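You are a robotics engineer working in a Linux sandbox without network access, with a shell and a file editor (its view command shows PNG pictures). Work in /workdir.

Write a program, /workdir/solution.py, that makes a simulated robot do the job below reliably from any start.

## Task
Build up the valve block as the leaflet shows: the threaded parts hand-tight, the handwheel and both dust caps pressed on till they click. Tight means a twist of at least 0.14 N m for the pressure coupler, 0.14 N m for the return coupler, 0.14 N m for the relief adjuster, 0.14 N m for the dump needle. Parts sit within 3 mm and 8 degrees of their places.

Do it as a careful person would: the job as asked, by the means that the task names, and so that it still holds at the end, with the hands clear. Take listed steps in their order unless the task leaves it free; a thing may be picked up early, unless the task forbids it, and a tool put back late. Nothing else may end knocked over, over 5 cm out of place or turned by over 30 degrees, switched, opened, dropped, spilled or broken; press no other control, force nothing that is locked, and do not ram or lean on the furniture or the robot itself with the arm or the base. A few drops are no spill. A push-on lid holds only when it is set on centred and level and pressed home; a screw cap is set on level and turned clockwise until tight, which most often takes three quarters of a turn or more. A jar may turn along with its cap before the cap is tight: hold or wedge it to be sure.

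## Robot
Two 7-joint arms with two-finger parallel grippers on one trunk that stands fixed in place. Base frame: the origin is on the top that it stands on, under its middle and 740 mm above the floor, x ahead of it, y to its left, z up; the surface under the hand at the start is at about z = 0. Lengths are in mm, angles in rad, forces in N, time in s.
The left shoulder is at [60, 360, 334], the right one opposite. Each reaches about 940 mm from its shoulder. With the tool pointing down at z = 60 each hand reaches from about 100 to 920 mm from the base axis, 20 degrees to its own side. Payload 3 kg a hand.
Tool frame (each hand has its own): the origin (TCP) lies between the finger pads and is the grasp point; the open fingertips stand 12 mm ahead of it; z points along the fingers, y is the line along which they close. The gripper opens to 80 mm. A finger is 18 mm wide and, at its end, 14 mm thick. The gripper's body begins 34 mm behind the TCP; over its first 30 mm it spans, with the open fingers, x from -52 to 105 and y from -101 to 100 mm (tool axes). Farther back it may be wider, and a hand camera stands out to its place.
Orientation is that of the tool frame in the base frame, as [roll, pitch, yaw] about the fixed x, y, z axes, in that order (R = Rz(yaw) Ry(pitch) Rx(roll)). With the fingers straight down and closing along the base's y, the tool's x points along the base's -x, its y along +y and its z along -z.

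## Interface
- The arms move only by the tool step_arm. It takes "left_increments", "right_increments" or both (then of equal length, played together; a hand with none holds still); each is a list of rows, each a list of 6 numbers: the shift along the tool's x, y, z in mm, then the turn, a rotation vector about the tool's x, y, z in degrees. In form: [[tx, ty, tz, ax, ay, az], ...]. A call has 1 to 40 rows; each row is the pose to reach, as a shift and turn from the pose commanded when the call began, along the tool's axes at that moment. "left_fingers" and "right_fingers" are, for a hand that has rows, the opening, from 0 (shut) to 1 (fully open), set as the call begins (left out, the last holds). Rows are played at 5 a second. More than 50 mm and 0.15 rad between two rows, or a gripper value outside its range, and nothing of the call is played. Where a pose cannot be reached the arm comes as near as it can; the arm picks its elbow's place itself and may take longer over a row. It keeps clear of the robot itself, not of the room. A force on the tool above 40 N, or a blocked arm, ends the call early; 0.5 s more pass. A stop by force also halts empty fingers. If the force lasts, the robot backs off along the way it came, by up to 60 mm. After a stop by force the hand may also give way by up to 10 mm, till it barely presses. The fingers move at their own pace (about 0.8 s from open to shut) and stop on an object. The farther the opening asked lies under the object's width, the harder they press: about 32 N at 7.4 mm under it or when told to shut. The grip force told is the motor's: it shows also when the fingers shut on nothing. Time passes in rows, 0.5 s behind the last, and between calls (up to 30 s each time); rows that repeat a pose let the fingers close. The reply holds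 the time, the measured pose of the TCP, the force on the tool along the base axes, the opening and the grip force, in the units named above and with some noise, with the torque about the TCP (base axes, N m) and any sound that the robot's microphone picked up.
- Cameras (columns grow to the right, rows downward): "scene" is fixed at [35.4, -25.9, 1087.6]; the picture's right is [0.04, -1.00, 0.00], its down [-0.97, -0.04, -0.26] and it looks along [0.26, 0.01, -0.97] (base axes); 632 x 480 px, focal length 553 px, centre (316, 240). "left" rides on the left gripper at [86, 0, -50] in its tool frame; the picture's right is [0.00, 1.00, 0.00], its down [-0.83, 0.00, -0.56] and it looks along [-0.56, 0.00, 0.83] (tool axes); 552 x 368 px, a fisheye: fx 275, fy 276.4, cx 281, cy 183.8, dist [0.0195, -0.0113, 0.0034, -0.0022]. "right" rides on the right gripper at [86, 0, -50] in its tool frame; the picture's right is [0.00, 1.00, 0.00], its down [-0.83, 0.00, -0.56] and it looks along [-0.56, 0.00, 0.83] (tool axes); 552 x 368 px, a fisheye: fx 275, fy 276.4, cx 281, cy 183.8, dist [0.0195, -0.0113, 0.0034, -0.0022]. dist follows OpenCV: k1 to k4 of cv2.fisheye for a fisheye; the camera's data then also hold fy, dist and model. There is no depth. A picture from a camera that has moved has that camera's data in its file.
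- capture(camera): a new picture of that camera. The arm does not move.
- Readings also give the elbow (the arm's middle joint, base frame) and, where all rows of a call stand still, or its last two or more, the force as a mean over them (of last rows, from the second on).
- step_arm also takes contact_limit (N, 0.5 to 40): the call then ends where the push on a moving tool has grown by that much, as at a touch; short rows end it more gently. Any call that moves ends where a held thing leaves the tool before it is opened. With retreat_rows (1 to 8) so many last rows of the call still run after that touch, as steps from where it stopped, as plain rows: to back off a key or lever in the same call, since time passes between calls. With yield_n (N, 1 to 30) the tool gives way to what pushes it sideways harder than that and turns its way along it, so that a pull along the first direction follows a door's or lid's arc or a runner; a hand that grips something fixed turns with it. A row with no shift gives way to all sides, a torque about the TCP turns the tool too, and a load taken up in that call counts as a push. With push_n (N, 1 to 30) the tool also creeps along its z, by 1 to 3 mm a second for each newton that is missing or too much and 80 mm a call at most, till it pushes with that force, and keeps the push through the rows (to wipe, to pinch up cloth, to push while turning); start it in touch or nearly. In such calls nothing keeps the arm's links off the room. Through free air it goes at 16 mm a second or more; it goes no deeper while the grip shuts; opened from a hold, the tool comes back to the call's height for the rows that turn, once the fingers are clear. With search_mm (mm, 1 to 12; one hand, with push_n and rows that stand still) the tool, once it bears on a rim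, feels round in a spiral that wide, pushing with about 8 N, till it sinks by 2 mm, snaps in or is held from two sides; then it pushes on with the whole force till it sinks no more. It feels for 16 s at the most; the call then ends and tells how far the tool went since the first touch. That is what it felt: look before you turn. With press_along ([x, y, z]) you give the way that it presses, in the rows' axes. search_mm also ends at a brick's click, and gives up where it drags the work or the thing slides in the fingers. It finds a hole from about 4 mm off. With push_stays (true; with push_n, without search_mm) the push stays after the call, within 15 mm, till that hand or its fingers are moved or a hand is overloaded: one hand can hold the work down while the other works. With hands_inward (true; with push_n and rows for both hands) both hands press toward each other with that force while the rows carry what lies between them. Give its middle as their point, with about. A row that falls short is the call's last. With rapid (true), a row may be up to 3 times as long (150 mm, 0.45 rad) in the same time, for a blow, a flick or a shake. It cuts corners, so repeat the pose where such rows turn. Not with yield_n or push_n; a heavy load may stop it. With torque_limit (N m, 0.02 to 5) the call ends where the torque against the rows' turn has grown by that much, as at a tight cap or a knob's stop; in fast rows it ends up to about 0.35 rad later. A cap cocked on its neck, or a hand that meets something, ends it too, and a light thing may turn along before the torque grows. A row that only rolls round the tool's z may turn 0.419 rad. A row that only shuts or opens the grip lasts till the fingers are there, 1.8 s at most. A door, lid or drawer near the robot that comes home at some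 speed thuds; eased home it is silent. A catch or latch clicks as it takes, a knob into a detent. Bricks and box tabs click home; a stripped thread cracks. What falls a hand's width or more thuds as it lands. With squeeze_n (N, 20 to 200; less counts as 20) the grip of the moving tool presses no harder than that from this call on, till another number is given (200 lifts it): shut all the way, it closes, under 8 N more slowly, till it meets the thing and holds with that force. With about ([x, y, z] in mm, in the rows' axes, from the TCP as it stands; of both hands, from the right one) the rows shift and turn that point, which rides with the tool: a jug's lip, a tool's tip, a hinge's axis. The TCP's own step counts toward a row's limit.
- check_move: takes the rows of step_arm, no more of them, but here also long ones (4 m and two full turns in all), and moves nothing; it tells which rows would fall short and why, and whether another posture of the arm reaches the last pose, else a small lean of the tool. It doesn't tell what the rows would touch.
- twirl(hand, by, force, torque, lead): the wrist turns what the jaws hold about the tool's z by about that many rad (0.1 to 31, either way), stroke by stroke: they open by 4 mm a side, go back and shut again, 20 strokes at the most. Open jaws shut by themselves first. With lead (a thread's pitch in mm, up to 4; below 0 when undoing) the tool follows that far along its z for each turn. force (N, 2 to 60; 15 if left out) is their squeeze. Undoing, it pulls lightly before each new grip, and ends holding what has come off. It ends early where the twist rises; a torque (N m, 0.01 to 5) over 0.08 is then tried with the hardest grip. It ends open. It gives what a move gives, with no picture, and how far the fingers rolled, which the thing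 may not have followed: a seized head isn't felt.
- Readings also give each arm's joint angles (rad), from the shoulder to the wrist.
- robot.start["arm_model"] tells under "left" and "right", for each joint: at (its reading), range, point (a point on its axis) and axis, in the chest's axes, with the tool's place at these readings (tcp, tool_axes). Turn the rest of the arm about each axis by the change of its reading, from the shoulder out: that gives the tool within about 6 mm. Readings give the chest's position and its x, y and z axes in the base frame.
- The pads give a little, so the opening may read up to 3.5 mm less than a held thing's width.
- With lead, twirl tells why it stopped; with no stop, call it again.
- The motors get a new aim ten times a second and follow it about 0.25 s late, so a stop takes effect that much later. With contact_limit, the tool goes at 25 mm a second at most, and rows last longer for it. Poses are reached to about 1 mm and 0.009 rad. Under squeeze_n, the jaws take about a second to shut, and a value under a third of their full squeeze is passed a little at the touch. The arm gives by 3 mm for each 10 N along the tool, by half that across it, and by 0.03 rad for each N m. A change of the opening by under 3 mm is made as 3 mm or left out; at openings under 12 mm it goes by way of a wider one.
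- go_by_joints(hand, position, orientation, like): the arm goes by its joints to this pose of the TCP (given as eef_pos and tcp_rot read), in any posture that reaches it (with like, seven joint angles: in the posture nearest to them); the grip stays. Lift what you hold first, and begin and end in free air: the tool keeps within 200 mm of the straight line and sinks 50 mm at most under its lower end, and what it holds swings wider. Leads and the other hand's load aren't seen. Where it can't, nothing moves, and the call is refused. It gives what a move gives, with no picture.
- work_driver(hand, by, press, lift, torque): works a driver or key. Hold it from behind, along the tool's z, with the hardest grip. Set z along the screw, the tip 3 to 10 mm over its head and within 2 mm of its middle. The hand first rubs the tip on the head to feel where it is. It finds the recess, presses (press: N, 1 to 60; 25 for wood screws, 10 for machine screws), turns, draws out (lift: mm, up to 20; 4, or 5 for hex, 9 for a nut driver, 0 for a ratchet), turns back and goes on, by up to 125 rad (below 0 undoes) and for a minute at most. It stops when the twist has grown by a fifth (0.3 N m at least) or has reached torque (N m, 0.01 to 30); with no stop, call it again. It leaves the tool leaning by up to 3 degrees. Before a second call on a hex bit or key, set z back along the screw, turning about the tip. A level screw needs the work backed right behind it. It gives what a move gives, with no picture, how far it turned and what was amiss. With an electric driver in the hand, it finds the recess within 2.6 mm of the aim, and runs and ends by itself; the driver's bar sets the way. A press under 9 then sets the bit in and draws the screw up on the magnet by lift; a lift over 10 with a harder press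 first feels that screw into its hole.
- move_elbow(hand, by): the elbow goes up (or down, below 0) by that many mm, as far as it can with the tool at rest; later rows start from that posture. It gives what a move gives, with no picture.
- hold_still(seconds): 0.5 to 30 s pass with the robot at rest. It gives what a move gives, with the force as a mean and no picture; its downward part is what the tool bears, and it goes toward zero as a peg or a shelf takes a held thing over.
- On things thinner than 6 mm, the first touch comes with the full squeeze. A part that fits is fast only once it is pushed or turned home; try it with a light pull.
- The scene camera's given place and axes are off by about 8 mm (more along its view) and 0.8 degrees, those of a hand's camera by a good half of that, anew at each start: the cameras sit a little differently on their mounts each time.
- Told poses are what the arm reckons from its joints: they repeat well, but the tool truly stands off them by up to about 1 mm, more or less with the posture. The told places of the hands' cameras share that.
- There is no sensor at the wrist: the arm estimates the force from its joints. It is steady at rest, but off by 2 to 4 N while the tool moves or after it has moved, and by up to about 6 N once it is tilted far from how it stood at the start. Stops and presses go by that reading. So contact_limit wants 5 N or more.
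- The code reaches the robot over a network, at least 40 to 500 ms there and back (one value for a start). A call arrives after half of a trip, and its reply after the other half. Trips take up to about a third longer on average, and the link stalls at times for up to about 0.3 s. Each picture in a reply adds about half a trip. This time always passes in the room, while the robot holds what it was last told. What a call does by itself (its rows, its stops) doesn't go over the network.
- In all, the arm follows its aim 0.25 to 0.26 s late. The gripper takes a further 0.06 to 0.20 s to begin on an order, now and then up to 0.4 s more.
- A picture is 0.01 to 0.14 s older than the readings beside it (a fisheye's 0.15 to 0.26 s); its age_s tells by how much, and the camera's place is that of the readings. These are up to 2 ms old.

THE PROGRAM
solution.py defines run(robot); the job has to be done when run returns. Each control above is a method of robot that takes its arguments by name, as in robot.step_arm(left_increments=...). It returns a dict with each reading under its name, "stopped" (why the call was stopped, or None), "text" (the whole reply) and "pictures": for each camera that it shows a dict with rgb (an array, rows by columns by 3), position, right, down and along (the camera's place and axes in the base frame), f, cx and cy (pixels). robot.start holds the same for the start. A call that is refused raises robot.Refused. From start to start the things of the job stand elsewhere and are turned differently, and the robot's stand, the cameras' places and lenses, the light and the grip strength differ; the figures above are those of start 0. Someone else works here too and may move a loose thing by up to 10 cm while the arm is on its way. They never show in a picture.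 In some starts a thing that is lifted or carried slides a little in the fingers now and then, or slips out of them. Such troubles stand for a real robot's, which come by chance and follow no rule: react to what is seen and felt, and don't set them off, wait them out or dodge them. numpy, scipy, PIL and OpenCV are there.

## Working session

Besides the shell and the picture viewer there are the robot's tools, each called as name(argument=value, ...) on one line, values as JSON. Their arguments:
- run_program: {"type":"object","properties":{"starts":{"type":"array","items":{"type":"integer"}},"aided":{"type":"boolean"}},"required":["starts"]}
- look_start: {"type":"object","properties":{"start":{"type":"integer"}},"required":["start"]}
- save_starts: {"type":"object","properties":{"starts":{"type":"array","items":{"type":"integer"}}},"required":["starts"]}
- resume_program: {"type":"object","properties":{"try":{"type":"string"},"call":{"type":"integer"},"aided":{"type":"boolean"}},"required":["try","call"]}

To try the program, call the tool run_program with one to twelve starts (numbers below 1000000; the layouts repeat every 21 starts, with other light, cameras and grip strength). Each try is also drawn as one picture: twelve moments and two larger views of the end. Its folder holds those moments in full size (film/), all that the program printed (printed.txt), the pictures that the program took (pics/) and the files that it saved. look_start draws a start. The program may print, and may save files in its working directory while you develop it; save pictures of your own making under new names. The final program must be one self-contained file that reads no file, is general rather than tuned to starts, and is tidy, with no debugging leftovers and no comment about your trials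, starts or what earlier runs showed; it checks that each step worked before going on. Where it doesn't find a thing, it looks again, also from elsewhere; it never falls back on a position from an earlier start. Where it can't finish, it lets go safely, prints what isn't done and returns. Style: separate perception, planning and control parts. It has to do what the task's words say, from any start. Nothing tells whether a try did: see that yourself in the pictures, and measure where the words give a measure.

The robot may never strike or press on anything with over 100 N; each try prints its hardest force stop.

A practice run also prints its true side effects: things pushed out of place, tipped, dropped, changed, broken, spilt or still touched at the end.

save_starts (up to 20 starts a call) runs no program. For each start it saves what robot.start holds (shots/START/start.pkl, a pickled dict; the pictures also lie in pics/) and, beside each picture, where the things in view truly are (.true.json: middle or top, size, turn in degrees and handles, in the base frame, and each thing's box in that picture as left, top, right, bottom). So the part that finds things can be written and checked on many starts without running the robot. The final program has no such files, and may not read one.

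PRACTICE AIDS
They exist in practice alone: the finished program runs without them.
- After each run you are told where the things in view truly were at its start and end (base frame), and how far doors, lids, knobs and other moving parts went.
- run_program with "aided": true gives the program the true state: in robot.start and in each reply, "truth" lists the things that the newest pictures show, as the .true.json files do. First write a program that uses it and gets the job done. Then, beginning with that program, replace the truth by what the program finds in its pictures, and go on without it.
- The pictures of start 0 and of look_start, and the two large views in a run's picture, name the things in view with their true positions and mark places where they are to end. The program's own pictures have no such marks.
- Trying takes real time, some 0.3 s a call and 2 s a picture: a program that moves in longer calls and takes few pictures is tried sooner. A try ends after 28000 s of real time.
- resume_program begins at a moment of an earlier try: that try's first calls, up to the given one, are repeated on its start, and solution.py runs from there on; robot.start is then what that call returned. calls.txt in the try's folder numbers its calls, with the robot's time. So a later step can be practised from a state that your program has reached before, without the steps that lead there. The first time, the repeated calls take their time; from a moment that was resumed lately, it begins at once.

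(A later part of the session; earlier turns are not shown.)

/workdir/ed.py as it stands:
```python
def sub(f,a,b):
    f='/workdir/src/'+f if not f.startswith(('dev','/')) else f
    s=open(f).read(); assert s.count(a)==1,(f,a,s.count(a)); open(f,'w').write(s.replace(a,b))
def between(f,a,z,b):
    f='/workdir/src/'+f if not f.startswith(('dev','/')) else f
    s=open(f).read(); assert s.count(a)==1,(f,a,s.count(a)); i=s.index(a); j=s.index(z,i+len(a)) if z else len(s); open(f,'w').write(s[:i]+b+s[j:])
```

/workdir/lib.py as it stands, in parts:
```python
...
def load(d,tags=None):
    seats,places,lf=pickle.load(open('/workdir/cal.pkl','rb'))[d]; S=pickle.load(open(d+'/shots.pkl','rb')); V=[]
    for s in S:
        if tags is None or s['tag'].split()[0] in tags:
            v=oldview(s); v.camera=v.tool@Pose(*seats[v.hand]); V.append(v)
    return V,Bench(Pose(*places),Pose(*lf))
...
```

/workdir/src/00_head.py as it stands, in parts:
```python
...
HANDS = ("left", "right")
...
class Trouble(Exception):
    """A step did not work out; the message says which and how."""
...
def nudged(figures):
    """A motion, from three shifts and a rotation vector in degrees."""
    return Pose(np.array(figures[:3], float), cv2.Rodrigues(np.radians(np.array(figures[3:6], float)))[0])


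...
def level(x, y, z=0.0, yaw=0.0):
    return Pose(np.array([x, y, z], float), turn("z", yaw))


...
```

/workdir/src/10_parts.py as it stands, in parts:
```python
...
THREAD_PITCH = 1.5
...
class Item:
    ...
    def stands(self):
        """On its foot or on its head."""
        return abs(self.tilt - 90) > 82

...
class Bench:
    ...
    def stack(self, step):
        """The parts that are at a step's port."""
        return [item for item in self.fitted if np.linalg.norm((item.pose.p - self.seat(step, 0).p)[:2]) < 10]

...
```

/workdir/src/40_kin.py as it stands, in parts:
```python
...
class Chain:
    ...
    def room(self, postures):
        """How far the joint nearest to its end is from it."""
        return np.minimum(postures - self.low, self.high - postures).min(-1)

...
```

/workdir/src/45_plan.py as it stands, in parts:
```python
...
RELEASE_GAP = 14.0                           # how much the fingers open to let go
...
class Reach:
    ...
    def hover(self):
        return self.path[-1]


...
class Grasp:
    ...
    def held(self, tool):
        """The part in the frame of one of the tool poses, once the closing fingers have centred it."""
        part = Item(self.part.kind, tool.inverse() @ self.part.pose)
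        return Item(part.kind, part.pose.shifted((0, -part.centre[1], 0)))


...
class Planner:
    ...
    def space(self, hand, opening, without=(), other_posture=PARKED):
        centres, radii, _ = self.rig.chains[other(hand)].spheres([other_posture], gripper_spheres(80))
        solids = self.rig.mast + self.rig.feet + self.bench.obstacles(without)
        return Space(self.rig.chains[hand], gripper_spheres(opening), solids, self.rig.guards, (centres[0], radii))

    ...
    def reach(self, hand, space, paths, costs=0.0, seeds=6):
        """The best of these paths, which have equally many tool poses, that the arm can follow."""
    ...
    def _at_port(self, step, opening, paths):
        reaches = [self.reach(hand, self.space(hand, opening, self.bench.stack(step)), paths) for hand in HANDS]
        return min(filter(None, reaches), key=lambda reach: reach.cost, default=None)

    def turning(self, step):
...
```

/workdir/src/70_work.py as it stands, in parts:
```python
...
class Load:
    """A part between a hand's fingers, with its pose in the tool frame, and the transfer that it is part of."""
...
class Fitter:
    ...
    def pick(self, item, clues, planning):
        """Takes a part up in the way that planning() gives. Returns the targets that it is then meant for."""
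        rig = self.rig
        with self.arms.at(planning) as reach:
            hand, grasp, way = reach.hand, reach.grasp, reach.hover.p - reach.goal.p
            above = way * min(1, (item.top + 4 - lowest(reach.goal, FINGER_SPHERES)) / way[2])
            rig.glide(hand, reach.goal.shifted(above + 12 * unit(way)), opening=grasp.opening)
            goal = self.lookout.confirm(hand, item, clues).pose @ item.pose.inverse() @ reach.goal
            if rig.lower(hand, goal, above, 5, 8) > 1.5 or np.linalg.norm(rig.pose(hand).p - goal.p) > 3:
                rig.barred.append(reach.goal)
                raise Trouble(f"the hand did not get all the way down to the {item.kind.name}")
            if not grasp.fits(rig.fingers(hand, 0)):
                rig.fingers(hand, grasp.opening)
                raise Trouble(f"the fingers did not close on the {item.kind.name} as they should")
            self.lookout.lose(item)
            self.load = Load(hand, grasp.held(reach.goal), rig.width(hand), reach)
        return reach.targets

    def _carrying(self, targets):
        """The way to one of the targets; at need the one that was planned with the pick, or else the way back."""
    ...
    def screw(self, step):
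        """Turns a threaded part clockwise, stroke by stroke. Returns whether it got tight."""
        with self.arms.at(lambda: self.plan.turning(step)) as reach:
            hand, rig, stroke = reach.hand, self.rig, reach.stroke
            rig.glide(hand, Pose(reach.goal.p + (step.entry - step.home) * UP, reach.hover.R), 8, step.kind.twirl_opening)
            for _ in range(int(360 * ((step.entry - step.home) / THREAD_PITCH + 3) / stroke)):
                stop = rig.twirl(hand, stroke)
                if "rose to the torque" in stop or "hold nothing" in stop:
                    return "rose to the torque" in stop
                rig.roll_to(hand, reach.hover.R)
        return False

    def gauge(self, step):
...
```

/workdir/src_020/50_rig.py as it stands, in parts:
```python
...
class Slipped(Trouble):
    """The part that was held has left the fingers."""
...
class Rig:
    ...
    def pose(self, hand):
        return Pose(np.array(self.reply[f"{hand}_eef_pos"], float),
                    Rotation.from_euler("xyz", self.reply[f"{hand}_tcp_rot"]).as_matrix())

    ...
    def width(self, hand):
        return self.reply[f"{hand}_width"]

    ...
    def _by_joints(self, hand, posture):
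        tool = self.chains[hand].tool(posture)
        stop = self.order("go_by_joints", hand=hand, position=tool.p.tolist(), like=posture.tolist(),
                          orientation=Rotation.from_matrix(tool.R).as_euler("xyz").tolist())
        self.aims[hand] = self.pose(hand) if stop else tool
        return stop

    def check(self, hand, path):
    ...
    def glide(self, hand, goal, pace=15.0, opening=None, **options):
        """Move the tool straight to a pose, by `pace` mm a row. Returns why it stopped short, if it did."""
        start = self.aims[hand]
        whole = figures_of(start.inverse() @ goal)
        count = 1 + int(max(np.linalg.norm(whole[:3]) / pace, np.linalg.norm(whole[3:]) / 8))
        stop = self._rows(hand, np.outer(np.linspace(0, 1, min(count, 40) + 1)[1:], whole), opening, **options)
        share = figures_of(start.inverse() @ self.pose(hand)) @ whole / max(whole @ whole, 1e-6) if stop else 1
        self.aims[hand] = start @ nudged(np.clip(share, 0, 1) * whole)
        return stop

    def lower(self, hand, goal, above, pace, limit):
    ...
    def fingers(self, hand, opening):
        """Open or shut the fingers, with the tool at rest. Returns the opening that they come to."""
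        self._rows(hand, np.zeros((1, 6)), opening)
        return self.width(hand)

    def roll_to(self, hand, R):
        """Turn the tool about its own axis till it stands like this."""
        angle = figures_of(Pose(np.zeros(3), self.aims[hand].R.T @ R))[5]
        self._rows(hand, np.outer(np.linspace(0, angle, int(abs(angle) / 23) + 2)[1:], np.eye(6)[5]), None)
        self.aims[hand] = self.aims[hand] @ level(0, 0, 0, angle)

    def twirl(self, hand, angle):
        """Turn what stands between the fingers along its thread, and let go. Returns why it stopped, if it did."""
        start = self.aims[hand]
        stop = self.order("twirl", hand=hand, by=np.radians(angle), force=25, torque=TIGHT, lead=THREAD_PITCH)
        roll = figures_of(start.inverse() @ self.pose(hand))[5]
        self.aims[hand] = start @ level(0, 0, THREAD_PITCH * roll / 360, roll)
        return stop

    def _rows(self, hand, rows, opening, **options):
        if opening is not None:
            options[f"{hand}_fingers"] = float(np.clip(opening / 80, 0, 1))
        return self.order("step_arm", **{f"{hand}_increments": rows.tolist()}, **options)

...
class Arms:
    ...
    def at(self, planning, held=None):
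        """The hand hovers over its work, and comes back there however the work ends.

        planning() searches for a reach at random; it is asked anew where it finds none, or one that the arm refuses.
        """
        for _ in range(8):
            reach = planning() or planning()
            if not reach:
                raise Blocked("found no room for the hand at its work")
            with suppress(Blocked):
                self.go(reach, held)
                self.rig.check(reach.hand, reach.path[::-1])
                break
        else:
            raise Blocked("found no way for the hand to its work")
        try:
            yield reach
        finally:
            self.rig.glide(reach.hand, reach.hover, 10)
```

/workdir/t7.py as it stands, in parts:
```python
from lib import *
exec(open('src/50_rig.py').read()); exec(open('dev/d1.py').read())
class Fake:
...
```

```bash
cd /workdir && python - <<'E'
from ed import sub, between
sub('50_rig.py','''        self.aims[hand] = self.pose(hand) if stop else tool
        return stop
''','''        return self._ended(hand, self.pose(hand) if stop else tool, stop)

    def _ended(self, hand, aim, stop):
        """Notes the pose that a hand is now told to hold; after a stop by force, that is where it stands."""
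        self.aims[hand] = self.pose(hand) if "now the measured one" in stop else aim
        return stop
''')
sub('50_rig.py','''        self.aims[hand] = start @ nudged(np.clip(share, 0, 1) * whole)
        return stop
''','''        return self._ended(hand, start @ nudged(np.clip(share, 0, 1) * whole), stop)
''')
sub('50_rig.py','''        self._rows(hand, np.zeros((1, 6)), opening)
        return''','''        self._ended(hand, self.aims[hand], self._rows(hand, np.zeros((1, 6)), opening))
        return''')
sub('50_rig.py','''        self._rows(hand, np.outer(np.linspace(0, angle, int(abs(angle) / 23) + 2)[1:], np.eye(6)[5]), None)
        self.aims[hand] = self.aims[hand] @ level(0, 0, 0, angle)
''','''        stop = self._rows(hand, np.outer(np.linspace(0, angle, int(abs(angle) / 23) + 2)[1:], np.eye(6)[5]), None)
        return self._ended(hand, self.aims[hand] @ level(0, 0, 0, angle), stop)
''')
sub('50_rig.py','''"""Turn the tool about its own axis till it stands like this."""''','''"""Turn the tool about its own axis till it stands like this. Returns why it stopped short, if it did."""''')
sub('50_rig.py','''        self.aims[hand] = start @ level(0, 0, THREAD_PITCH * roll / 360, roll)
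        return stop
''','''        return self._ended(hand, start @ level(0, 0, THREAD_PITCH * roll / 360, roll), stop)
''')
sub('50_rig.py','''        finally:
            self.rig.glide(reach.hand, reach.hover, 10)
''','''        finally:
            self.withdraw(reach)

    def withdraw(self, reach):
        """Brings the hand back out to free air; where it is held fast, it lets go first."""
        if self.rig.glide(reach.hand, reach.hover, 10):
            self.rig.fingers(reach.hand, self.rig.width(reach.hand) + RELEASE_GAP)
            self.rig.glide(reach.hand, reach.hover, 10)
''')
sub('70_work.py','''            self.load = Load(hand, grasp.held(reach.goal), rig.width(hand), reach)
''','''            self.load = Load(hand, grasp.held(reach.goal), rig.width(hand), reach)
        if not -5 < rig.width(hand) - self.load.width < RELEASE_GAP / 2:
            raise Slipped(f"the {item.kind.name} did not come up with the hand")
''')
between('70_work.py','''                stop = rig.twirl(hand, stroke)''','''        return False
''','''                stop = rig.twirl(hand, stroke) or rig.roll_to(hand, reach.hover.R)
                if stop:
                    rig.fingers(hand, step.kind.twirl_opening)
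                    if "rose to the torque" in stop or "hold nothing" in stop:
                        return "rose to the torque" in stop
                    rig.refused[hand].append(reach.posture)
                    raise Trouble(f"the turning was stopped: {stop}")
''')
sub('45_plan.py','''        reaches = [self.reach(hand, self.space(hand, opening, self.bench.stack(step)), paths) for hand in HANDS]
        return min(filter(None, reaches), key=lambda reach: reach.cost, default=None)
''','''        """The best way along one of these paths, by an arm that is not folded to its joints' ends if that can be."""
        reaches = [self.reach(hand, self.space(hand, opening, self.bench.stack(step)), paths) for hand in HANDS]
        return min(filter(None, reaches), default=None,
                   key=lambda reach: reach.cost - 15 * min(self.rig.chains[reach.hand].room(reach.posture), 0.3))
''')
E
grep -n -B6 -A5 "no longer" runs/025_start45/log.txt runs/025_start47/log.txt | grep -v step_arm | cut -d/ -f2- | cut -c9-260; n=$(grep -n "===== pressure dust" runs/025_start57/log.txt | head -1 | cut -d: -f1); sed -n "$n,+60p" runs/025_start57/log.txt | cut -c1-220 | grep -v "BLOCKED\|!!" | head -50
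```

```text
t45/log.txt-502- 1737.6 #747 ===== dump needle at DUMP
t45/log.txt-504- 1764.4 #759 inspect dump needle c[ 189.1 -540.3   28. ] tilt0.0 m0.52 s1176 ERR[ 0.1 -0.3  0. ] ttilt0
t45/log.txt-505- 1764.4 #759 plan ('right', 'pitch 37>37', 'w24.0 o43.6 cost 2.5 1.7 tot 5.9', 'to', [262.0, -216.0, 82.0]) cpu 82
t45/log.txt:508: 1784.3 #767 PRINT dump needle at DUMP: the dump needle is no longer where it was
t45/log.txt-509- 1784.3 #767 ===== dump needle at DUMP
t45/log.txt-511- 1811.1 #784 searched dump needle ['dump needle c[ 189.1 -539.9   28. ] tilt0.0 m0.43 s1929 ERR[0.1 0.1 0. ] ttilt0']
t45/log.txt-512- 1820.8 #790 inspect dump needle c[ 189.1 -539.9   28. ] tilt0.0 m0.49 s1106 ERR[0.1 0.1 0. ] ttilt0
t45/log.txt-513- 1820.8 #790 plan ('right', 'pitch 37>37', 'w24.0 o43.6 cost 2.5 1.8 tot 5.9', 'to', [262.0, -216.0, 82.0]) cpu 89
t45/log.txt:516: 1840.7 #798 PRINT dump needle at DUMP: the dump needle is no longer where it was
t45/log.txt-517- 1840.7 #798 ===== dump needle at DUMP
t45/log.txt-519- 1878.8 #816   !! go_by_joints left the robot refused: it found no way there; nothing moved [747.9 335.1 537.7] [0.2, 0.4, -0.26, 1.05, 0.15, 1.54, -1.27] [1.46, 1.15, -0.45, 0.79, 0.64, 1.32, -1.87]
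t45/log.txt-520- 1883.7 #818   !! go_by_joints left the robot refused: it found no way there; nothing moved [ 597.7 -212.5  339.5] [0.93, 0.82, -0.33, 0.89, 0.46, 1.38, -1.7] [1.46, 1.15, -0.45, 0.79, 0.64, 1.32, -1.87]
t45/log.txt-521- 1883.7 #818   !! go_by_joints left the robot refused: it found no way there; nothing moved [ 597.7 -212.5  339.5] [0.93, 0.82, -0.33, 0.89, 0.46, 1.38, -1.7] [1.46, 1.15, -0.45, 0.79, 0.64, 1.32, -1.87]

t47/log.txt-169-  620.5 #373 ===== relief spring at RELIEF
t47/log.txt-171-  633.5 #382 inspect relief spring c[197.8 366.4  16. ] tilt0.0 m0.72 s1062 ERR[-0.2  0.4  0. ] ttilt0
t47/log.txt-172-  633.5 #382 plan ('right', 'pitch 26>26', 'w16.6 o35.1 cost 3.9 0.8 tot 8.9', 'to', [262.0, 256.0, 82.0]) cpu 59
t47/log.txt:175:  648.6 #389 PRINT relief spring at RELIEF: the relief spring is no longer where it was
t47/log.txt-176-  648.6 #389 ===== relief spring at RELIEF
t47/log.txt-179-  683.9 #411 searched relief spring ['relief spring c[197.4 366.8  16. ] tilt0.0 m0.75 s1906 ERR[-0.6  0.8  0. ] ttilt0']
t47/log.txt-180-  714.8 #425 inspect relief spring c[197.8 366.8  16. ] tilt0.0 m0.73 s1064 ERR[-0.2  0.8  0. ] ttilt0
t47/log.txt-181-  714.8 #425 plan ('right', 'pitch 29>29', 'w16.6 o35.1 cost 3.6 1.2 tot 9.4', 'to', [262.0, 256.0, 82.0]) cpu 73
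t47/log.txt:184:  735.6 #433 PRINT relief spring at RELIEF: the relief spring is no longer where it was
t47/log.txt-185-  735.6 #433 ===== relief spring at RELIEF
t47/log.txt-187-  756.6 #450 searched relief spring ['relief spring c[197.4 366.8  16. ] tilt0.0 m0.76 s2118 ERR[-0.6  0.8  0. ] ttilt0']
t47/log.txt-188-  766.5 #457 inspect relief spring c[197.4 366.8  16. ] tilt0.0 m0.73 s1191 ERR[-0.6  0.8  0. ] ttilt0
t47/log.txt-189-  766.5 #457 plan ('right', 'pitch 28>28', 'w16.6 o35.1 cost 3.0 1.1 tot 8.0', 'to', [262.0, 256.0, 78.0]) cpu 80
 1823.1 #905 ===== pressure dust cap at P
 1827.9 #908     step_arm left [ 179.  -248.    97.8] yaw61 w 80.0 F [1.2, -1.4, 0.9] M [0.4, 0.15, 0.34]   
 1838.7 #918 inspect pressure dust cap c[ 174.4 -280.8    9. ] tilt0.0 m0.86 s3003 ERR[0.4 0.2 0. ] ttilt0
 1838.7 #918 plan ('left', 'pitch 23>23', 'w30.4 o51.0 cost 6.1 0.7 tot 19.5', 'to', [321.0, -143.0, 134.0]) cpu 109
 1838.7 #918 plan ('left', 'pitch 22>22', 'w30.4 o51.0 cost 6.1 1.8 tot 17.8', 'to', [453.0, 182.0, 23.0]) cpu 119
 1864.4 #921 plan ('left', 'pitch 28>28', 'w30.4 o51.0 cost 6.4 0.7 tot 15.7', 'to', [318.0, -147.0, 137.0]) cpu 129
 1864.4 #921 plan ('left', 'pitch 20>20', 'w30.4 o51.0 cost 6.9 1.9 tot 18.5', 'to', [451.0, 185.0, 22.0]) cpu 140
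 1888.5 #923 plan ('left', 'pitch 29>29', 'w30.4 o51.0 cost 6.8 0.7 tot 18.7', 'to', [318.0, -147.0, 137.0]) cpu 151
 1888.5 #923 plan ('left', 'pitch 18>18', 'w30.4 o51.0 cost 6.3 1.9 tot 18.5', 'to', [451.0, 186.0, 22.0]) cpu 163
 1913.3 #924 plan ('left', 'pitch 22>22', 'w30.4 o51.0 cost 6.1 0.7 tot 16.6', 'to', [319.0, -141.0, 134.0]) cpu 172
 1913.3 #924 plan ('left', 'pitch 22>22', 'w30.4 o51.0 cost 6.1 1.9 tot 19.7', 'to', [451.0, 183.0, 23.0]) cpu 183
 1937.6 #926 plan ('left', 'pitch 29>29', 'w30.4 o51.0 cost 6.8 0.8 tot 19.0', 'to', [319.0, -147.0, 137.0]) cpu 194
 1937.6 #926 plan ('left', 'pitch 15>15', 'w30.4 o51.0 cost 5.8 2.1 tot 15.9', 'to', [450.0, 189.0, 18.0]) cpu 204
 1960.8 #927 plan ('left', 'pitch 21>21', 'w30.4 o51.0 cost 6.1 0.6 tot 18.2', 'to', [318.0, -141.0, 134.0]) cpu 216
 1960.8 #927 plan None cpu 227
 1960.8 #927 plan ('left', 'pitch 22>22', 'w30.4 o51.0 cost 6.1 0.6 tot 21.1', 'to', [318.0, -141.0, 134.0]) cpu 239
 1960.8 #927 plan ('left', 'pitch 19>19', 'w30.4 o51.0 cost 5.4 1.9 tot 21.0', 'to', [449.0, 183.0, 23.0]) cpu 251
 2009.3 #928 plan ('right', 'pitch 16>16', 'w30.4 o51.0 cost 7.6 1.3 tot 18.3', 'to', [325.0, -139.0, 133.0]) cpu 263
 2009.3 #928 plan ('left', 'pitch 17>17', 'w30.4 o51.0 cost 7.6 1.9 tot 20.0', 'to', [452.0, 188.0, 21.0]) cpu 275
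 2052.3 #936     step_arm right [ 175.7 -272.1   46.4] yaw77 w 51.1 F [0.9, 1.5, 2.6] M [0.08, 0.13, 0.07]   
 2053.4 #938 confirm pressure dust cap c[ 174.1 -280.8    9. ] tilt0.0 m0.87 s4063 ERR[ 0.2  0.  -0.1] ttilt0
 2054.7 #939     step_arm right [ 175.3 -272.5   42.2] yaw77 w 51.1 F [2.3, 1.9, 3.0] M [0.01, 0.3, 0.07]   
 2055.5 #940     step_arm right [ 176.  -272.    34.9] yaw77 w 51.1 F [1.8, -0.3, 3.2] M [0.27, 0.32, 0.09]   
 2056.9 #941     step_arm right [ 176.6 -272.9   23.9] yaw77 w 51.0 F [-0.8, 0.8, 3.5] M [0.28, -0.01, 0.15]  stopped in row 3 (right hand): contact 
 2056.9 #941 LOWERED short 3.4 miss [-1.3  0.7 -3.1]
 2059.4 #942     step_arm right [ 176.  -272.6  108.6] yaw77 w 51.1 F [0.0, -0.1, 3.2] M [0.12, 0.15, -0.1]   
 2059.4 #942 PRINT pressure dust cap at P: the hand did not get all the way down to the pressure dust cap
 2059.4 #942 ===== pressure dust cap at P
 2087.9 #959 inspect pressure dust cap c[ 174.  -280.4    9. ] tilt0.0 m0.87 s3015 ERR[-0.   0.6  0. ] ttilt0
 2087.9 #959 plan ('left', 'pitch 22>22', 'w30.4 o51.0 cost 6.1 0.7 tot 20.7', 'to', [321.0, -143.0, 134.0]) cpu 289
 2087.9 #959 plan ('left', 'pitch 18>18', 'w30.4 o51.0 cost 6.3 1.8 tot 21.3', 'to', [453.0, 185.0, 22.0]) cpu 300
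```

```bash
cd /workdir && n=$(grep -n "===== pressure dust" runs/025_start57/log.txt | head -1 | cut -d: -f1); sed -n "$n,+90p" runs/025_start57/log.txt | grep "BLOCKED\|!!\|CHECK" | sed 's/the robot refused: //; s/nothing moved//' | cut -c1-230 | head -40; sed -n "$n,+140p" runs/025_start57/log.txt | grep "plan\|LOWERED\|HELD" | tail -8 | cut -c1-200; ls runs/025_start45/pics | sed -n 1,3p; cat b3.py | head -30
```

```text
 1861.3 #919   !! go_by_joints left it found no way there;  [ 206.  -247.7  199.8] [1.05, 0.38, 0.25, 1.94, 0.26, 0.82, -1.54] [1.41, 0.53, 0.02, 2.05, 0.66, 0.25, -1.05]
 1864.4 #921   !! go_by_joints left it found no way there;  [ 225.1 -279.8  199.8] [1.34, 0.38, 0.05, 2.16, 0.54, -0.0, -1.14] [1.41, 0.53, 0.02, 2.05, 0.66, 0.25, -1.05]
 1864.4 #921   !! go_by_joints left it found no way there;  [ 225.1 -279.8  199.8] [1.34, 0.38, 0.05, 2.16, 0.54, -0.0, -1.14] [1.41, 0.53, 0.02, 2.05, 0.66, 0.25, -1.05]
 1864.4 #921 BLOCKED left it found no way there;  [1.34, 0.38, 0.05, 2.16, 0.54, -0.0, -1.14] [1.41, 0.53, 0.02, 2.05, 0.66, 0.25, -1.05]
 1886.5 #922   !! go_by_joints left it found no way there;  [ 196.  -284.1  144.6] [1.08, 0.5, 0.31, 2.11, 0.31, 0.09, -0.84] [0.97, 0.59, 0.43, 2.11, 0.19, 0.07, -0.73]
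 1888.5 #923   !! go_by_joints left it found no way there;  [ 183.2 -278.5  131.2] [0.97, 0.53, 0.42, 2.13, 0.18, 0.09, -0.7] [0.97, 0.59, 0.43, 2.11, 0.19, 0.07, -0.73]
 1888.5 #923   !! go_by_joints left it found no way there;  [ 183.2 -278.5  131.2] [0.97, 0.53, 0.42, 2.13, 0.18, 0.09, -0.7] [0.97, 0.59, 0.43, 2.11, 0.19, 0.07, -0.73]
 1888.5 #923 BLOCKED left it found no way there;  [0.97, 0.53, 0.42, 2.13, 0.18, 0.09, -0.7] [0.97, 0.59, 0.43, 2.11, 0.19, 0.07, -0.73]
 1913.3 #924   !! go_by_joints left it found no way there;  [ 210.1 -255.   169.2] [1.32, 0.37, 0.02, 2.12, 0.58, 0.35, -0.9] [1.52, 0.55, -0.07, 2.01, 1.09, 0.24, -1.41]
 1913.3 #924   !! go_by_joints left it found no way there;  [ 210.1 -255.   169.2] [1.32, 0.37, 0.02, 2.12, 0.58, 0.35, -0.9] [1.52, 0.55, -0.07, 2.01, 1.09, 0.24, -1.41]
 1913.3 #924   !! go_by_joints left it found no way there;  [ 210.1 -255.   169.2] [1.32, 0.37, 0.02, 2.12, 0.58, 0.35, -0.9] [1.52, 0.55, -0.07, 2.01, 1.09, 0.24, -1.41]
 1913.3 #924 BLOCKED left it found no way there;  [1.32, 0.37, 0.02, 2.12, 0.58, 0.35, -0.9] [1.52, 0.55, -0.07, 2.01, 1.09, 0.24, -1.41]
 1936.1 #925   !! go_by_joints left it found no way there;  [ 268.5 -296.5  197.5] [0.58, 0.56, 0.67, 1.97, -0.7, 0.31, -0.04] [0.49, 0.82, 0.86, 2.0, -0.99, 0.39, 0.15]
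 1937.6 #926   !! go_by_joints left it found no way there;  [ 261.3 -261.5  212.2] [0.32, 0.56, 0.94, 2.04, -0.6, 0.46, -0.14] [0.49, 0.82, 0.86, 2.0, -0.99, 0.39, 0.15]
 1937.6 #926   !! go_by_joints left it found no way there;  [ 261.3 -261.5  212.2] [0.32, 0.56, 0.94, 2.04, -0.6, 0.46, -0.14] [0.49, 0.82, 0.86, 2.0, -0.99, 0.39, 0.15]
 1937.6 #926 BLOCKED left it found no way there;  [0.32, 0.56, 0.94, 2.04, -0.6, 0.46, -0.14] [0.49, 0.82, 0.86, 2.0, -0.99, 0.39, 0.15]
 1960.8 #927   !! go_by_joints left it found no way there;  [ 285.9 -221.9  207.5] [0.33, 0.41, 0.84, 2.18, -0.57, 0.35, -0.18] [0.79, 0.64, 0.55, 2.1, -0.32, 0.06, -0.35]
 1960.8 #927   !! go_by_joints left it found no way there;  [ 285.9 -221.9  207.5] [0.33, 0.41, 0.84, 2.18, -0.57, 0.35, -0.18] [0.79, 0.64, 0.55, 2.1, -0.32, 0.06, -0.35]
 1960.8 #927   !! go_by_joints left it found no way there;  [ 285.9 -221.9  207.5] [0.33, 0.41, 0.84, 2.18, -0.57, 0.35, -0.18] [0.79, 0.64, 0.55, 2.1, -0.32, 0.06, -0.35]
 1960.8 #927 BLOCKED left it found no way there;  [0.33, 0.41, 0.84, 2.18, -0.57, 0.35, -0.18] [0.79, 0.64, 0.55, 2.1, -0.32, 0.06, -0.35]
 1960.8 #927   !! go_by_joints left it found no way there;  [ 285.9 -221.9  207.5] [0.33, 0.41, 0.84, 2.18, -0.57, 0.35, -0.18] [0.63, 0.71, 0.71, 2.03, -0.75, 0.3, 0.01]
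 1960.8 #927   !! go_by_joints left it found no way there;  [ 285.9 -221.9  207.5] [0.33, 0.41, 0.84, 2.18, -0.57, 0.35, -0.18] [0.63, 0.71, 0.71, 2.03, -0.75, 0.3, 0.01]
 1960.8 #927   !! go_by_joints left it found no way there;  [ 285.9 -221.9  207.5] [0.33, 0.41, 0.84, 2.18, -0.57, 0.35, -0.18] [0.63, 0.71, 0.71, 2.03, -0.75, 0.3, 0.01]
 1960.8 #927 BLOCKED left it found no way there;  [0.33, 0.41, 0.84, 2.18, -0.57, 0.35, -0.18] [0.63, 0.71, 0.71, 2.03, -0.75, 0.3, 0.01]
 1960.8 #927   !! go_by_joints left it found no way there;  [ 285.9 -221.9  207.5] [0.33, 0.41, 0.84, 2.18, -0.57, 0.35, -0.18] [1.1, 0.55, 0.3, 2.08, 0.16, 0.19, -0.66]
 2009.3 #928   !! go_by_joints left it found no way there;  [ 201.5 -256.8  159.1] [0.75, 0.47, 0.57, 2.13, -0.15, 0.31, -0.45] [1.1, 0.55, 0.3, 2.08, 0.16, 0.19, -0.66]
 2009.3 #928   !! go_by_joints left it found no way there;  [ 201.5 -256.8  159.1] [0.75, 0.47, 0.57, 2.13, -0.15, 0.31, -0.45] [1.1, 0.55, 0.3, 2.08, 0.16, 0.19, -0.66]
 2009.3 #928 BLOCKED left it found no way there;  [0.75, 0.47, 0.57, 2.13, -0.15, 0.31, -0.45] [1.1, 0.55, 0.3, 2.08, 0.16, 0.19, -0.66]
 2112.2 #960   !! go_by_joints left it found no way there;  [ 210.4 -264.2  169.5] [1.78, 0.49, -0.51, 1.92, 0.64, 0.76, -1.62] [1.8, 0.58, -0.39, 2.0, 1.01, 0.39, -1.24]
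 2114.0 #961   !! go_by_joints left it found no way there;  [ 197.3 -247.7  147.9] [1.81, 0.46, -0.49, 2.05, 0.79, 0.58, -1.09] [1.8, 0.58, -0.39, 2.0, 1.01, 0.39, -1.24]
 2114.0 #961   !! go_by_joints left it found no way there;  [ 197.3 -247.7  147.9] [1.81, 0.46, -0.49, 2.05, 0.79, 0.58, -1.09] [1.8, 0.58, -0.39, 2.0, 1.01, 0.39, -1.24]
 2114.0 #961 BLOCKED left it found no way there;  [1.81, 0.46, -0.49, 2.05, 0.79, 0.58, -1.09] [1.8, 0.58, -0.39, 2.0, 1.01, 0.39, -1.24]
 2137.4 #962   !! go_by_joints left it found no way there;  [ 190.4 -255.5  152.1] [1.53, 0.41, -0.16, 2.09, 0.66, 0.42, -1.02] [1.15, 0.56, 0.3, 2.07, 0.68, 0.11, -1.14]
 2137.4 #962   !! go_by_joints left it found no way there;  [ 190.4 -255.5  152.1] [1.53, 0.41, -0.16, 2.09, 0.66, 0.42, -1.02] [1.15, 0.56, 0.3, 2.07, 0.68, 0.11, -1.14]
 2137.4 #962   !! go_by_joints left it found no way there;  [ 190.4 -255.5  152.1] [1.53, 0.41, -0.16, 2.09, 0.66, 0.42, -1.02] [1.15, 0.56, 0.3, 2.07, 0.68, 0.11, -1.14]
 2137.4 #962 BLOCKED left it found no way there;  [1.53, 0.41, -0.16, 2.09, 0.66, 0.42, -1.02] [1.15, 0.56, 0.3, 2.07, 0.68, 0.11, -1.14]
 2137.4 #962   !! go_by_joints left it found no way there;  [ 190.4 -255.5  152.1] [1.53, 0.41, -0.16, 2.09, 0.66, 0.42, -1.02] [0.85, 0.61, 0.5, 2.08, -0.28, 0.18, -0.36]
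 2163.4 #964   !! go_by_joints left it found no way there;  [ 171.1 -258.6  179.8] [0.68, 0.44, 0.68, 2.18, -0.34, 0.27, -0.39] [0.85, 0.61, 0.5, 2.08, -0.28, 0.18, -0.36]
 2163.4 #964   !! go_by_joints left it found no way there;  [ 171.1 -258.6  179.8] [0.68, 0.44, 0.68, 2.18, -0.34, 0.27, -0.39] [0.85, 0.61, 0.5, 2.08, -0.28, 0.18, -0.36]
 2163.4 #964 BLOCKED left it found no way there;  [0.68, 0.44, 0.68, 2.18, -0.34, 0.27, -0.39] [0.85, 0.61, 0.5, 2.08, -0.28, 0.18, -0.36]
 2163.4 #964 plan ('left', 'pitch 20>20', 'w30.4 o51.0 cost 5.4 2.0 tot 21.6', 'to', [451.0, 183.0, 23.0]) cpu 368
 2197.3 #973 LOWERED short 0.4 miss [-0.5  0.6 -0.4]
 2206.6 #981 HELD left pressure dust cap c[ 318.  -144.2  143.7] tilt0.4 m0.00 s0 ERR[-0.2  0.2 -0.7] ttilt0 pitch 17 drift [-0.2  0.2 -0.1] yaw 15
 2210.5 #984 LOWERED short 0.2 miss [-0.4  0.2 -0.1]
 2256.1 #1009 plan ('right', 'pitch 18>18', 'w26.6 o46.6 cost 1.0 1.5 tot 3.4', 'to', [318.0, -216.0, 108.0]) cpu 372
 2272.0 #1019 LOWERED short 0.5 miss [-0.3  0.6 -0.5]
 2280.0 #1026 HELD right return dust cap c[ 317.9 -216.6  136.3] tilt0.3 m0.00 s0 ERR[-0.   0.4 -0.3] ttilt0 pitch 18 drift [-0.1  0.1 -0.1] yaw -150
 2285.6 #1029 LOWERED short -0.0 miss [-0.3  0.4 -0.1]
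000_left.json
000_left.png
000_right.json
from b1 import *
C=pickle.load(open('cases.pkl','rb')); ims=[]
for i in map(int,sys.argv[1:]):
    V,B,p,k=prepare(C[i]); t=C[i][2]; clues=[Clues(v,B,RIG.outline()) for v in V]; review(clues,B)
    opts=[Item(k,Pose(p-R[:,2]*k.height/2,R)) for R in [turn('z',y)@turn('y',t['tilt']) for y in (range(0,360,10) if 5<t['tilt']<175 else [0])]]
    it=max((fit_part(clues,o,SLIDE,((0.5,1),)) for o in opts),key=lambda x:x.support); print(i,it.match,it.support)
    ims+=[panel(c,it,190,k.size*1.5) for c in clues]
sheet(ims,8)
```

```bash
cd /workdir && cat src/30_match.py
```

```text
# ======================================================================================
# Perception: the parts
# ======================================================================================

MATERIALS = {                                # typical tints, their spread, how often it looks like its background
    "steel": ((-0.05, -0.01, 0.2), (0.08, 0.05, 0.45), 0.25),
    "dull steel": ((-0.3, -0.04, -0.2), (0.3, 0.06, 0.4), 0.6),
    "coil": ((-0.06, 0.0, -0.05), (0.08, 0.05, 0.5), 0.3),
    "black": ((-0.04, 0.0, -0.5), (0.1, 0.05, 0.6), 0.05),
    "brass": ((0.13, -0.55, 0.05), (0.14, 0.17, 0.45), 0.05),
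    "dull brass": ((-0.2, -0.53, -0.45), (0.3, 0.14, 0.35), 0.1),
    "red": ((1.0, -0.07, -0.2), (0.25, 0.07, 0.45), 0.05),
    "blue": ((-0.47, 0.52, 0.1), (0.2, 0.1, 0.35), 0.05),
    "yellow": ((0.16, -1.2, 0.3), (0.09, 0.28, 0.3), 0.05)}
LAYERS = tuple(MATERIALS) + ("upright edges", "slanting edges", "plain")
GREYS, METALS = 4, (LAYERS.index("steel"), LAYERS.index("brass"))     # a metal is dull where it mirrors the bench
CLEAR_MATCH, FAINT_MATCH, LEAST_SUPPORT = 0.22, 0.13, 100
COIL_GAP = 4.0                               # the background shows between a spring's turns
EDGE_WORTH = 2.5                             # a length of edge counts as much as a strip of surface this wide


def tints(rgb):
    """Log ratios of red and of blue to green, and the log brightness."""
    red, green, blue = np.moveaxis(np.log(rgb + 14), -1, 0)
    return np.stack([red - green, blue - green, (red + green + blue) / 3], -1)


def likelihood(deviation, spread):
    """The log density of deviations from a typical tint, with tails longer than a bell's."""
    spread = np.array(spread, np.float32)
    return -4 * np.log1p(np.square(deviation) @ spread ** -2 / 5) - np.log(spread).sum()


@lru_cache(maxsize=2000)
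def sketch(kind, polar, distance):
    """What shows of a part, in its own frame, from a place at this angle to its axis, over its x.

    Returns points on its surface with their normals, materials and areas, and its edges with their lengths.
    """
    solids = [cylinder(level(0, 0), band[1] * (1.05 if index == kind.hexagon else 1), section[0], section[1])
              for index, (band, section) in enumerate(zip(kind.bands, kind.sections()))]
    side, middle = turn("y", polar), kind.height / 2 * UP
    eye, step = middle + distance * side[:, 2], np.sqrt(kind.radius * (kind.height + kind.radius) / 110)
    span = step * np.arange(0.5 - 44 // step, 44 // step)
    rays = unit(middle + grid(span, span, (0,)) @ side.T - eye)
    depth, band = first_hit(solids, eye, rays)
    points, band = (eye + rays * np.minimum(depth, 1e4)[:, None])[band >= 0], band[band >= 0]
    radius = np.hypot(points[:, 0], points[:, 1])
    flat = radius < np.array([solid.rounding for solid in solids])[band] - 0.01
    normals = np.where(flat[:, None], UP * np.sign(eye[2] - points[:, 2:]), unit(points * (1, 1, 0)))
    materials = np.array([LAYERS.index((*entry, kind.finish)[2]) for entry in kind.bands])[band]
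    edges = []
    for end, spot in zip((0, kind.height), kind.spots):
        if spot:
            materials[flat & (radius < spot[0]) & (np.abs(points[:, 2] - end) < 0.1)] = LAYERS.index(spot[1])
            edges.append(ring(spot[0], end, step=step))
    for solid in solids:
        low, high = solid.pose.p[2] + np.array([-1, 1]) * solid.half[2]
        edges += [ring(solid.rounding, z, step=step) for z in (low, high)]
        if eye[0] > solid.rounding * 1.5:
            x = solid.rounding ** 2 / eye[0]
            y = np.sqrt(solid.rounding ** 2 - x * x)
            edges += [line((x, side, low), (x, side, high), step) for side in (-y, y)]
    edges = np.vstack(edges)
    edges = edges[in_sight([solid.grown(-0.15) for solid in solids], eye, edges[:, :3], 0)]
    lengths = step * np.linalg.norm(np.cross(edges[:, 3:], unit(eye - edges[:, :3])), axis=1)
    return np.c_[points, normals], materials, step ** 2, edges, lengths


class Clues:
    """What each pixel of a view says for or against each material, and where it shows edges.

    All that is known to be there is background; what stands before it and differs from it is a clue.
    Wary clues, for finding parts that might be anywhere, leave out where the background is not plain.
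    """

    def __init__(self, view, bench, robot, wary=True):
        self.view, self.wary, self.solids, self.unclaimed = view, wary, bench.fixed() + robot, view.open.copy()
        tint = tints(view.rgb)
        faces, busy, printed = self._faces(bench, robot)
        busy, printed = busy & wary, printed & wary
        mat = tint[(faces == 0) & (view.open > 0)]
        tint[..., 2] -= np.median(mat[:, 2] if len(mat) > 500 else tint[..., 2])
        layers = [likelihood(tint - np.float32(typical), spread) for typical, spread, _ in MATERIALS.values()]
        vivid = np.max(layers[GREYS:], 0) > np.max(layers[:GREYS], 0) + 2
        plain = likelihood(tint - self._background(tint, faces, vivid), (0.06, 0.03, 0.12))
        plain = np.maximum(plain, np.max(layers, 0) - 3)
        for index, (_, _, alike) in enumerate(MATERIALS.values()):
            odds = np.log(alike + (1 - alike) * np.exp(np.minimum(layers[index] - plain, 5))) / 3
            layers[index] = np.where(busy if index < GREYS else printed, np.minimum(odds, 0), odds)
        coil, gap = LAYERS.index("coil"), int(np.clip(COIL_GAP * view.focal[0] / view.camera.p[2], 2, 7)) | 1
        layers[coil] = cv2.morphologyEx(layers[coil], cv2.MORPH_CLOSE, cv2.getStructuringElement(cv2.MORPH_ELLIPSE, (gap, gap)))
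        layers += [edges * ~busy for edges in self._edges(tint)] + [~busy]
        self.layers = np.vstack([np.uint8(128.5 + 127 * np.clip(layer * view.open, -1, 1)) for layer in layers])

    def _faces(self, bench, robot):
        """Numbers the known face that each pixel shows; marks where none is plain, and where there is print."""
        height, width = self.view.open.shape
        rays = self.view.rays(grid(np.arange(0.5, height, 2), np.arange(0.5, width, 2))[:, ::-1])
        eye, bodies = self.view.camera.p, bench.bodies()
        depth, which = first_hit(bodies + [s.grown(1.5) for s in self.solids[len(bodies):]], eye, rays)
        floor = -eye[2] / np.minimum(rays[:, 2], -1e-3)
        which[depth > floor] = -1
        points = eye + rays * np.minimum(depth, floor)[:, None]
        beyond = distance_to([bench.mat()], points) > 0
        faces = np.where((which >= len(bodies)) | beyond, 99, 0)
        for index, body in enumerate(bodies):
            outward = np.abs(body.pose.inverse().apply(points[which == index])) - body.half
            faces[which == index] = 1 + 3 * index + outward.argmax(1)
        faces[distance_to(bench.holes(), points) < 0] = 99
        printed = beyond | (distance_to(bench.prints(), points) < 0)
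        faces, printed = (cv2.resize(np.uint8(mask).reshape(height // 2, -1), (width, height), interpolation=0)
                          for mask in (faces, printed))
        highest, lowest = cv2.dilate(faces, np.ones((7, 7))), cv2.erode(faces, np.ones((7, 7)))
        return faces, (highest != lowest) | (highest == 99), printed > 0

    def _background(self, tint, faces, vivid):
        usual = np.zeros((100, 3), np.float32)
        for face in np.unique(faces):
            usual[face] = np.median(tint[faces == face], 0)
        rest = (tint - usual[faces])[::4, ::4]
        unknown = (vivid | (faces == 99) | (self.view.open == 0))[::4, ::4]
        rest[unknown] = RANDOM.choice((-1, 1), (unknown.sum(), 1)) * 0.3
        window = int(np.clip(2000 / self.view.camera.p[2], 5, 14)) * 2 + 1
        rest = cv2.medianBlur(np.uint8(np.clip(128.5 + 128 * rest, 0, 255)), window)
        return usual[faces] + cv2.resize(np.float32(rest), faces.shape[::-1]) / 128 - 1

    @staticmethod
    def _edges(tint):
        """The edges' strength, from 0 to 1 as against those near by, times the cosine and sine of twice their angle."""
        tint = cv2.GaussianBlur(tint * np.float32((1, 1, 1.3)), (0, 0), 0.6)
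        gx, gy = (cv2.Scharr(tint, -1, *order) for order in ((1, 0), (0, 1)))
        upright, slanting = (gx * gx - gy * gy).sum(-1), 2 * (gx * gy).sum(-1)
        strength = np.sqrt(np.hypot(upright, slanting)) + 1e-6
        rival = np.maximum(cv2.dilate(strength, np.ones((5, 5))), cv2.dilate(strength, np.ones((11, 11))) / 2)
        scale = strength * np.hypot(rival, 4 * np.median(strength))
        return upright / scale, slanting / scale

    def read(self, pixels, layers):
        """The clues, from -1 to 1, in these layers at these pixels."""
        height = len(self.unclaimed)
        rows = np.minimum(np.maximum(pixels[..., 1], 0), height - 1) + np.float32(layers * height)
        columns = np.ascontiguousarray(np.broadcast_to(pixels[..., 0], rows.shape))
        if not rows.size:
            return rows
        return (cv2.remap(self.layers, columns, rows, cv2.INTER_LINEAR, borderValue=128).reshape(rows.shape) - np.float32(128)) / 127

    def shows(self, points, size=0.0):
        """Which of these points, that lie within so far of the first, could give a clue."""
        solids = in_line(self.solids, self.view.camera.p, points[0], size) if size else self.solids[:4]
        shown = sample(self.unclaimed, self.view.project(points)) > 0.5
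        shown[shown] = in_sight(solids, self.view.camera.p, points[shown])
        return shown

    def claim(self, item):
        """Takes the pixels of a part out of the search for others."""
        for bottom, top, radius in item.kind.sections():
            rims = item.pose.apply(np.r_[ring(radius + 1.5, bottom - 1), ring(radius + 1.5, top + 1)][:, :3])
            if self.view.sees(rims, in_line(self.solids, self.view.camera.p, item.centre, item.kind.size)).any():
                cv2.fillConvexPoly(self.unclaimed, cv2.convexHull(np.int32(self.view.project(rims) + 0.5)), 0)
        self.layers.reshape(len(LAYERS), *self.unclaimed.shape)[:, self.unclaimed == 0] = 128

    def probes(self, item):
        """The points of a part that could give a clue, from its centre, with the layer to read and the weight of each."""
        camera, centre = self.view.camera, item.centre
        eye = (camera.p - centre) @ item.pose.R
        distance = np.linalg.norm(eye)
        surface, layers, area, edges, lengths = sketch(item.kind, 3 * round(angle_between(eye, UP) / 3),
                                                       round(1.25 ** round(np.log(distance) / np.log(1.25))))
        pose = item.pose @ level(0, 0, 0, np.degrees(np.arctan2(eye[1], eye[0])))
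        points, normals = pose.apply(surface[:, :3]), surface[:, 3:] @ pose.R.T
        rays = unit(points - camera.p)
        layers = layers + (np.isin(layers, METALS) & (rays[:, 2] < 2 * (rays * normals).sum(1) * normals[:, 2]))
        x, y = trace(self.view, camera.inverse() @ pose, edges)[1].T
        points = np.vstack([points] + [pose.apply(edges[:, :3])] * 2)
        layers = np.r_[layers, np.repeat([len(MATERIALS), len(MATERIALS) + 1], len(edges))]
        weights = np.r_[np.full(len(surface), area), EDGE_WORTH * np.r_[lengths * (x * x - y * y), lengths * 2 * x * y]]
        worth = np.r_[np.full(len(surface), area), EDGE_WORTH / 2 * np.r_[lengths, lengths]]
        shown, nearness = self.shows(np.r_[[centre], points], item.kind.size)[1:], min(1.0, 200 / distance)
        worth *= np.maximum(self.read(self.view.project(points), LAYERS.index("plain")), np.where((GREYS <= layers) & (layers < len(MATERIALS)), 1, 0.2))
        return points[shown] - centre, layers[shown], weights[shown] * nearness, worth[shown].sum() * nearness


def in_line(solids, eye, point, size):
    """Those of the solids that may hide something within so far of a point from the eye."""
    centres = np.array([solid.pose.p for solid in solids]) - eye
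    aside = np.linalg.norm(np.cross(centres, unit(point - eye)), axis=1)
    near = aside < size + np.linalg.norm([solid.half for solid in solids], axis=1)
    return [solid for solid, is_near in zip(solids, near) if is_near]


def fit_part(clues, item, freedoms, schedule):
    """Move a part to where the clues speak most for it.

    A freedom is a shift and a turn about its centre; the schedule holds the sizes of the steps along
    them, and how many are tried to each side.
    """
    for size, count in schedule:
        steps = size * grid(*[range(-count, count + 1)] * len(freedoms)) @ np.array(freedoms, float)
        turns = Rotation.from_rotvec(steps[:, 3:], degrees=True).as_matrix()
        support, most, centre = np.zeros(len(steps)), 100.0, item.centre
        for clue in clues:
            points, layers, weights, worth = clue.probes(item)
            camera = clue.view.camera
            local = np.float32(camera.R.T @ turns) @ np.float32(points.T)
            local += np.float32((centre + steps[:, :3] - camera.p) @ camera.R)[..., None]
            support += clue.read(clue.view.lens(local.transpose(0, 2, 1)), layers) @ np.float32(weights)
            most += worth
        best = np.argmax(support - 1e-3 * np.abs(steps).sum(1))
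        pose = Pose(centre + steps[best, :3], turns[best]) @ item.pose.shifted(-centre)
        item = Item(item.kind, pose, support[best], support[best] / most)
    return item


SLIDE = ((1, 0, 0, 0, 0, 0), (0, 1, 0, 0, 0, 0))
LIFT = ((0, 0, 1, 0, 0, 0),)
SPIN = ((0, 0, 0, 0, 0, 3),)


def agreement(clues, bench, points):
    """For each material, and each of these points, how far the views agree that it shows over that point."""
    floor, result = bench.floor(points), 0
    for height in (8, 18, 30):
        places = points * (1, 1, 0) + np.outer(floor + height, UP)
        total, count = np.zeros((len(MATERIALS), len(points))), np.ones(len(points))
        for clue in clues:
            near = np.flatnonzero(np.linalg.norm(places - clue.view.camera.p, axis=1) < 480)
            near = near[clue.shows(places[near])]
            total[:, near] += np.sqrt(np.maximum(clue.read(clue.view.project(places[near]), np.arange(len(MATERIALS))[:, None]), 0))
            count[near] += 1
        result = np.maximum(result, total / count)
    return result


def lacks_hollow(clues, item):
    """Whether the views that face a hollow part's foot show it no darker within its rim than on it."""
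    radius, shades = item.kind.spots[0][0], []
    inner, outer = (item.pose.apply(ring(1, 0, step=0.2)[:, :3] * (radius + off)) for off in (-1.7, 1.3))
    for view in (clue.view for clue in clues if angle_between(item.pose.p - clue.view.camera.p, item.pose.z) < 70):
        dark, light = (view.colours(view.project(points)).sum(1) + 30 for points in (inner, outer))
        shades.append(np.median(dark / light))
    return min(shades, default=0) > 0.87


def identify(clues, bench, point, kinds):
    """The best fit of one of these kinds to what is seen near a point, however it rests there, or None."""
    spots = point + grid((0, -12, 12), (0, -12, 12), (bench.floor(point[None])[0] + 20,))
    clues = sorted(clues, key=lambda clue: np.linalg.norm(clue.view.camera.p - point) / (clue.shows(spots, 20).mean() + 0.01))[:4]
    floors, missing, fits = np.unique(bench.floor(spots).round()), bench.missing(), {}

    def attempt(kind, yaws, tilts, credit):
        """Fits a kind in these attitudes. The credit tells how far its support counts against that of others."""
        rough = [fit_part(clues[:3], Item(kind, kind.resting(point + floor * UP, yaw, tilt)), SLIDE, ((4, 4),))
                 for yaw, tilt, floor in product(yaws, tilts, floors)]
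        for item in sorted(rough, key=lambda item: -item.support)[:3]:
            leaning = not item.stands and abs(item.tilt - 90) > 12
            item = fit_leaning(clues, item) if leaning else refit(clues, item, ((2, 2), (0.8, 1), (0.4, 1)))
            if bench.has_room_for(item) and (not leaning or bench.props(item)):
                doubts = (kind not in missing) + (kind.hollow and lacks_hollow(clues, item))
                fits[item] = item.support * credit * 0.75 ** doubts

    def match():
        return max(fits, key=fits.get).match if fits else 0

    for kind in kinds:
        attempt(kind, [0], [0], 1)
        if kind.radius_at(kind.height) > 8 and not kind.reversible:
            attempt(kind, [0], [180], 0.95)
    if match() < 0.8:
        for kind in kinds:
            attempt(kind, range(0, 360 - 180 * kind.reversible, 30), [90 + kind.lean], 1)
    if match() < 0.55 and distance_to(bench.fixed() + bench.parts(), spots - 12 * UP).min() < 20:
        for kind in set(kinds) & set(missing):
            attempt(kind, range(0, 360, 30), [55, 125][:2 - kind.reversible], 0.85)
    return max(fits, key=fits.get, default=None)


def claim(clues, item):
    for clue in clues:
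        clue.claim(item)


def refit(clues, item, schedule=((1.5, 2), (0.6, 1), (0.3, 1))):
    """A part that rests on something, fitted anew near its known pose."""
    return fit_part(clues, item, SLIDE + SPIN * (not item.stands), schedule)


def fit_leaning(clues, item):
    """A part that may be at any height and angle, fitted near a rough pose."""
    tips = np.c_[np.zeros((2, 3)), 3 * frame_along(item.pose.z).T[:2]]
    return fit_part(clues, item, np.r_[SLIDE, LIFT, tips], [(size, 1) for size in (3, 3, 2, 1.2, 0.6)])


def review(clues, bench):
    """Claims the clues of all known parts, and forgets the loose ones that are plainly gone."""
    for item in bench.fitted:
        claim(clues, item)
    for item in sorted(bench.loose, key=lambda item: -item.kind.size):
        fit = refit(clues, item)
        if fit.match < 0 and -fit.support > item.kind.radius * item.kind.height / 8:
            bench.loose.remove(item)
        else:
            claim(clues, item)


def discover(clues, bench, low, high):
    """Adds to the loose parts those between these corners that account for clues which nothing has claimed."""
    xs, ys = np.arange(low[0], high[0], 4), np.arange(low[1], high[1], 4)
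    points, around = grid(xs, ys, (0,)), grid(*[range(-16, 17, 4)] * 2, (0,))
    heat = ndimage.gaussian_filter(agreement(clues, bench, points).max(0).reshape(len(xs), len(ys)), 0.8)
    peaks = np.flatnonzero((heat == ndimage.maximum_filter(heat, 7)) & (heat > 0.12))
    doubtful = []
    for point in points[peaks[np.argsort(-heat.flat[peaks])]]:
        if not bench.missing():
            break
        local = ndimage.gaussian_filter(agreement(clues, bench, point + around).reshape(-1, 9, 9), (0, 0.8, 0.8))
        strengths = dict(zip(MATERIALS, local.max((1, 2))))
        kinds = [kind for kind in bench.unfitted() if strengths[kind.finish] > 0.4 * local.max()]
        if kinds and local[:, 3:6, 3:6].max() > 0.12:
            item = identify(clues, bench, point, kinds)
            if item is None or item.support < LEAST_SUPPORT:
                continue
            if item.match > CLEAR_MATCH:
                bench.loose.append(item)
                claim(clues, item)
            elif item.match > FAINT_MATCH:
                doubtful.append(item)
    for item in sorted(doubtful, key=lambda item: -item.match):
        if item.kind in bench.missing() and refit(clues, item).match > FAINT_MATCH:
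            bench.loose.append(item)
            claim(clues, item)
```

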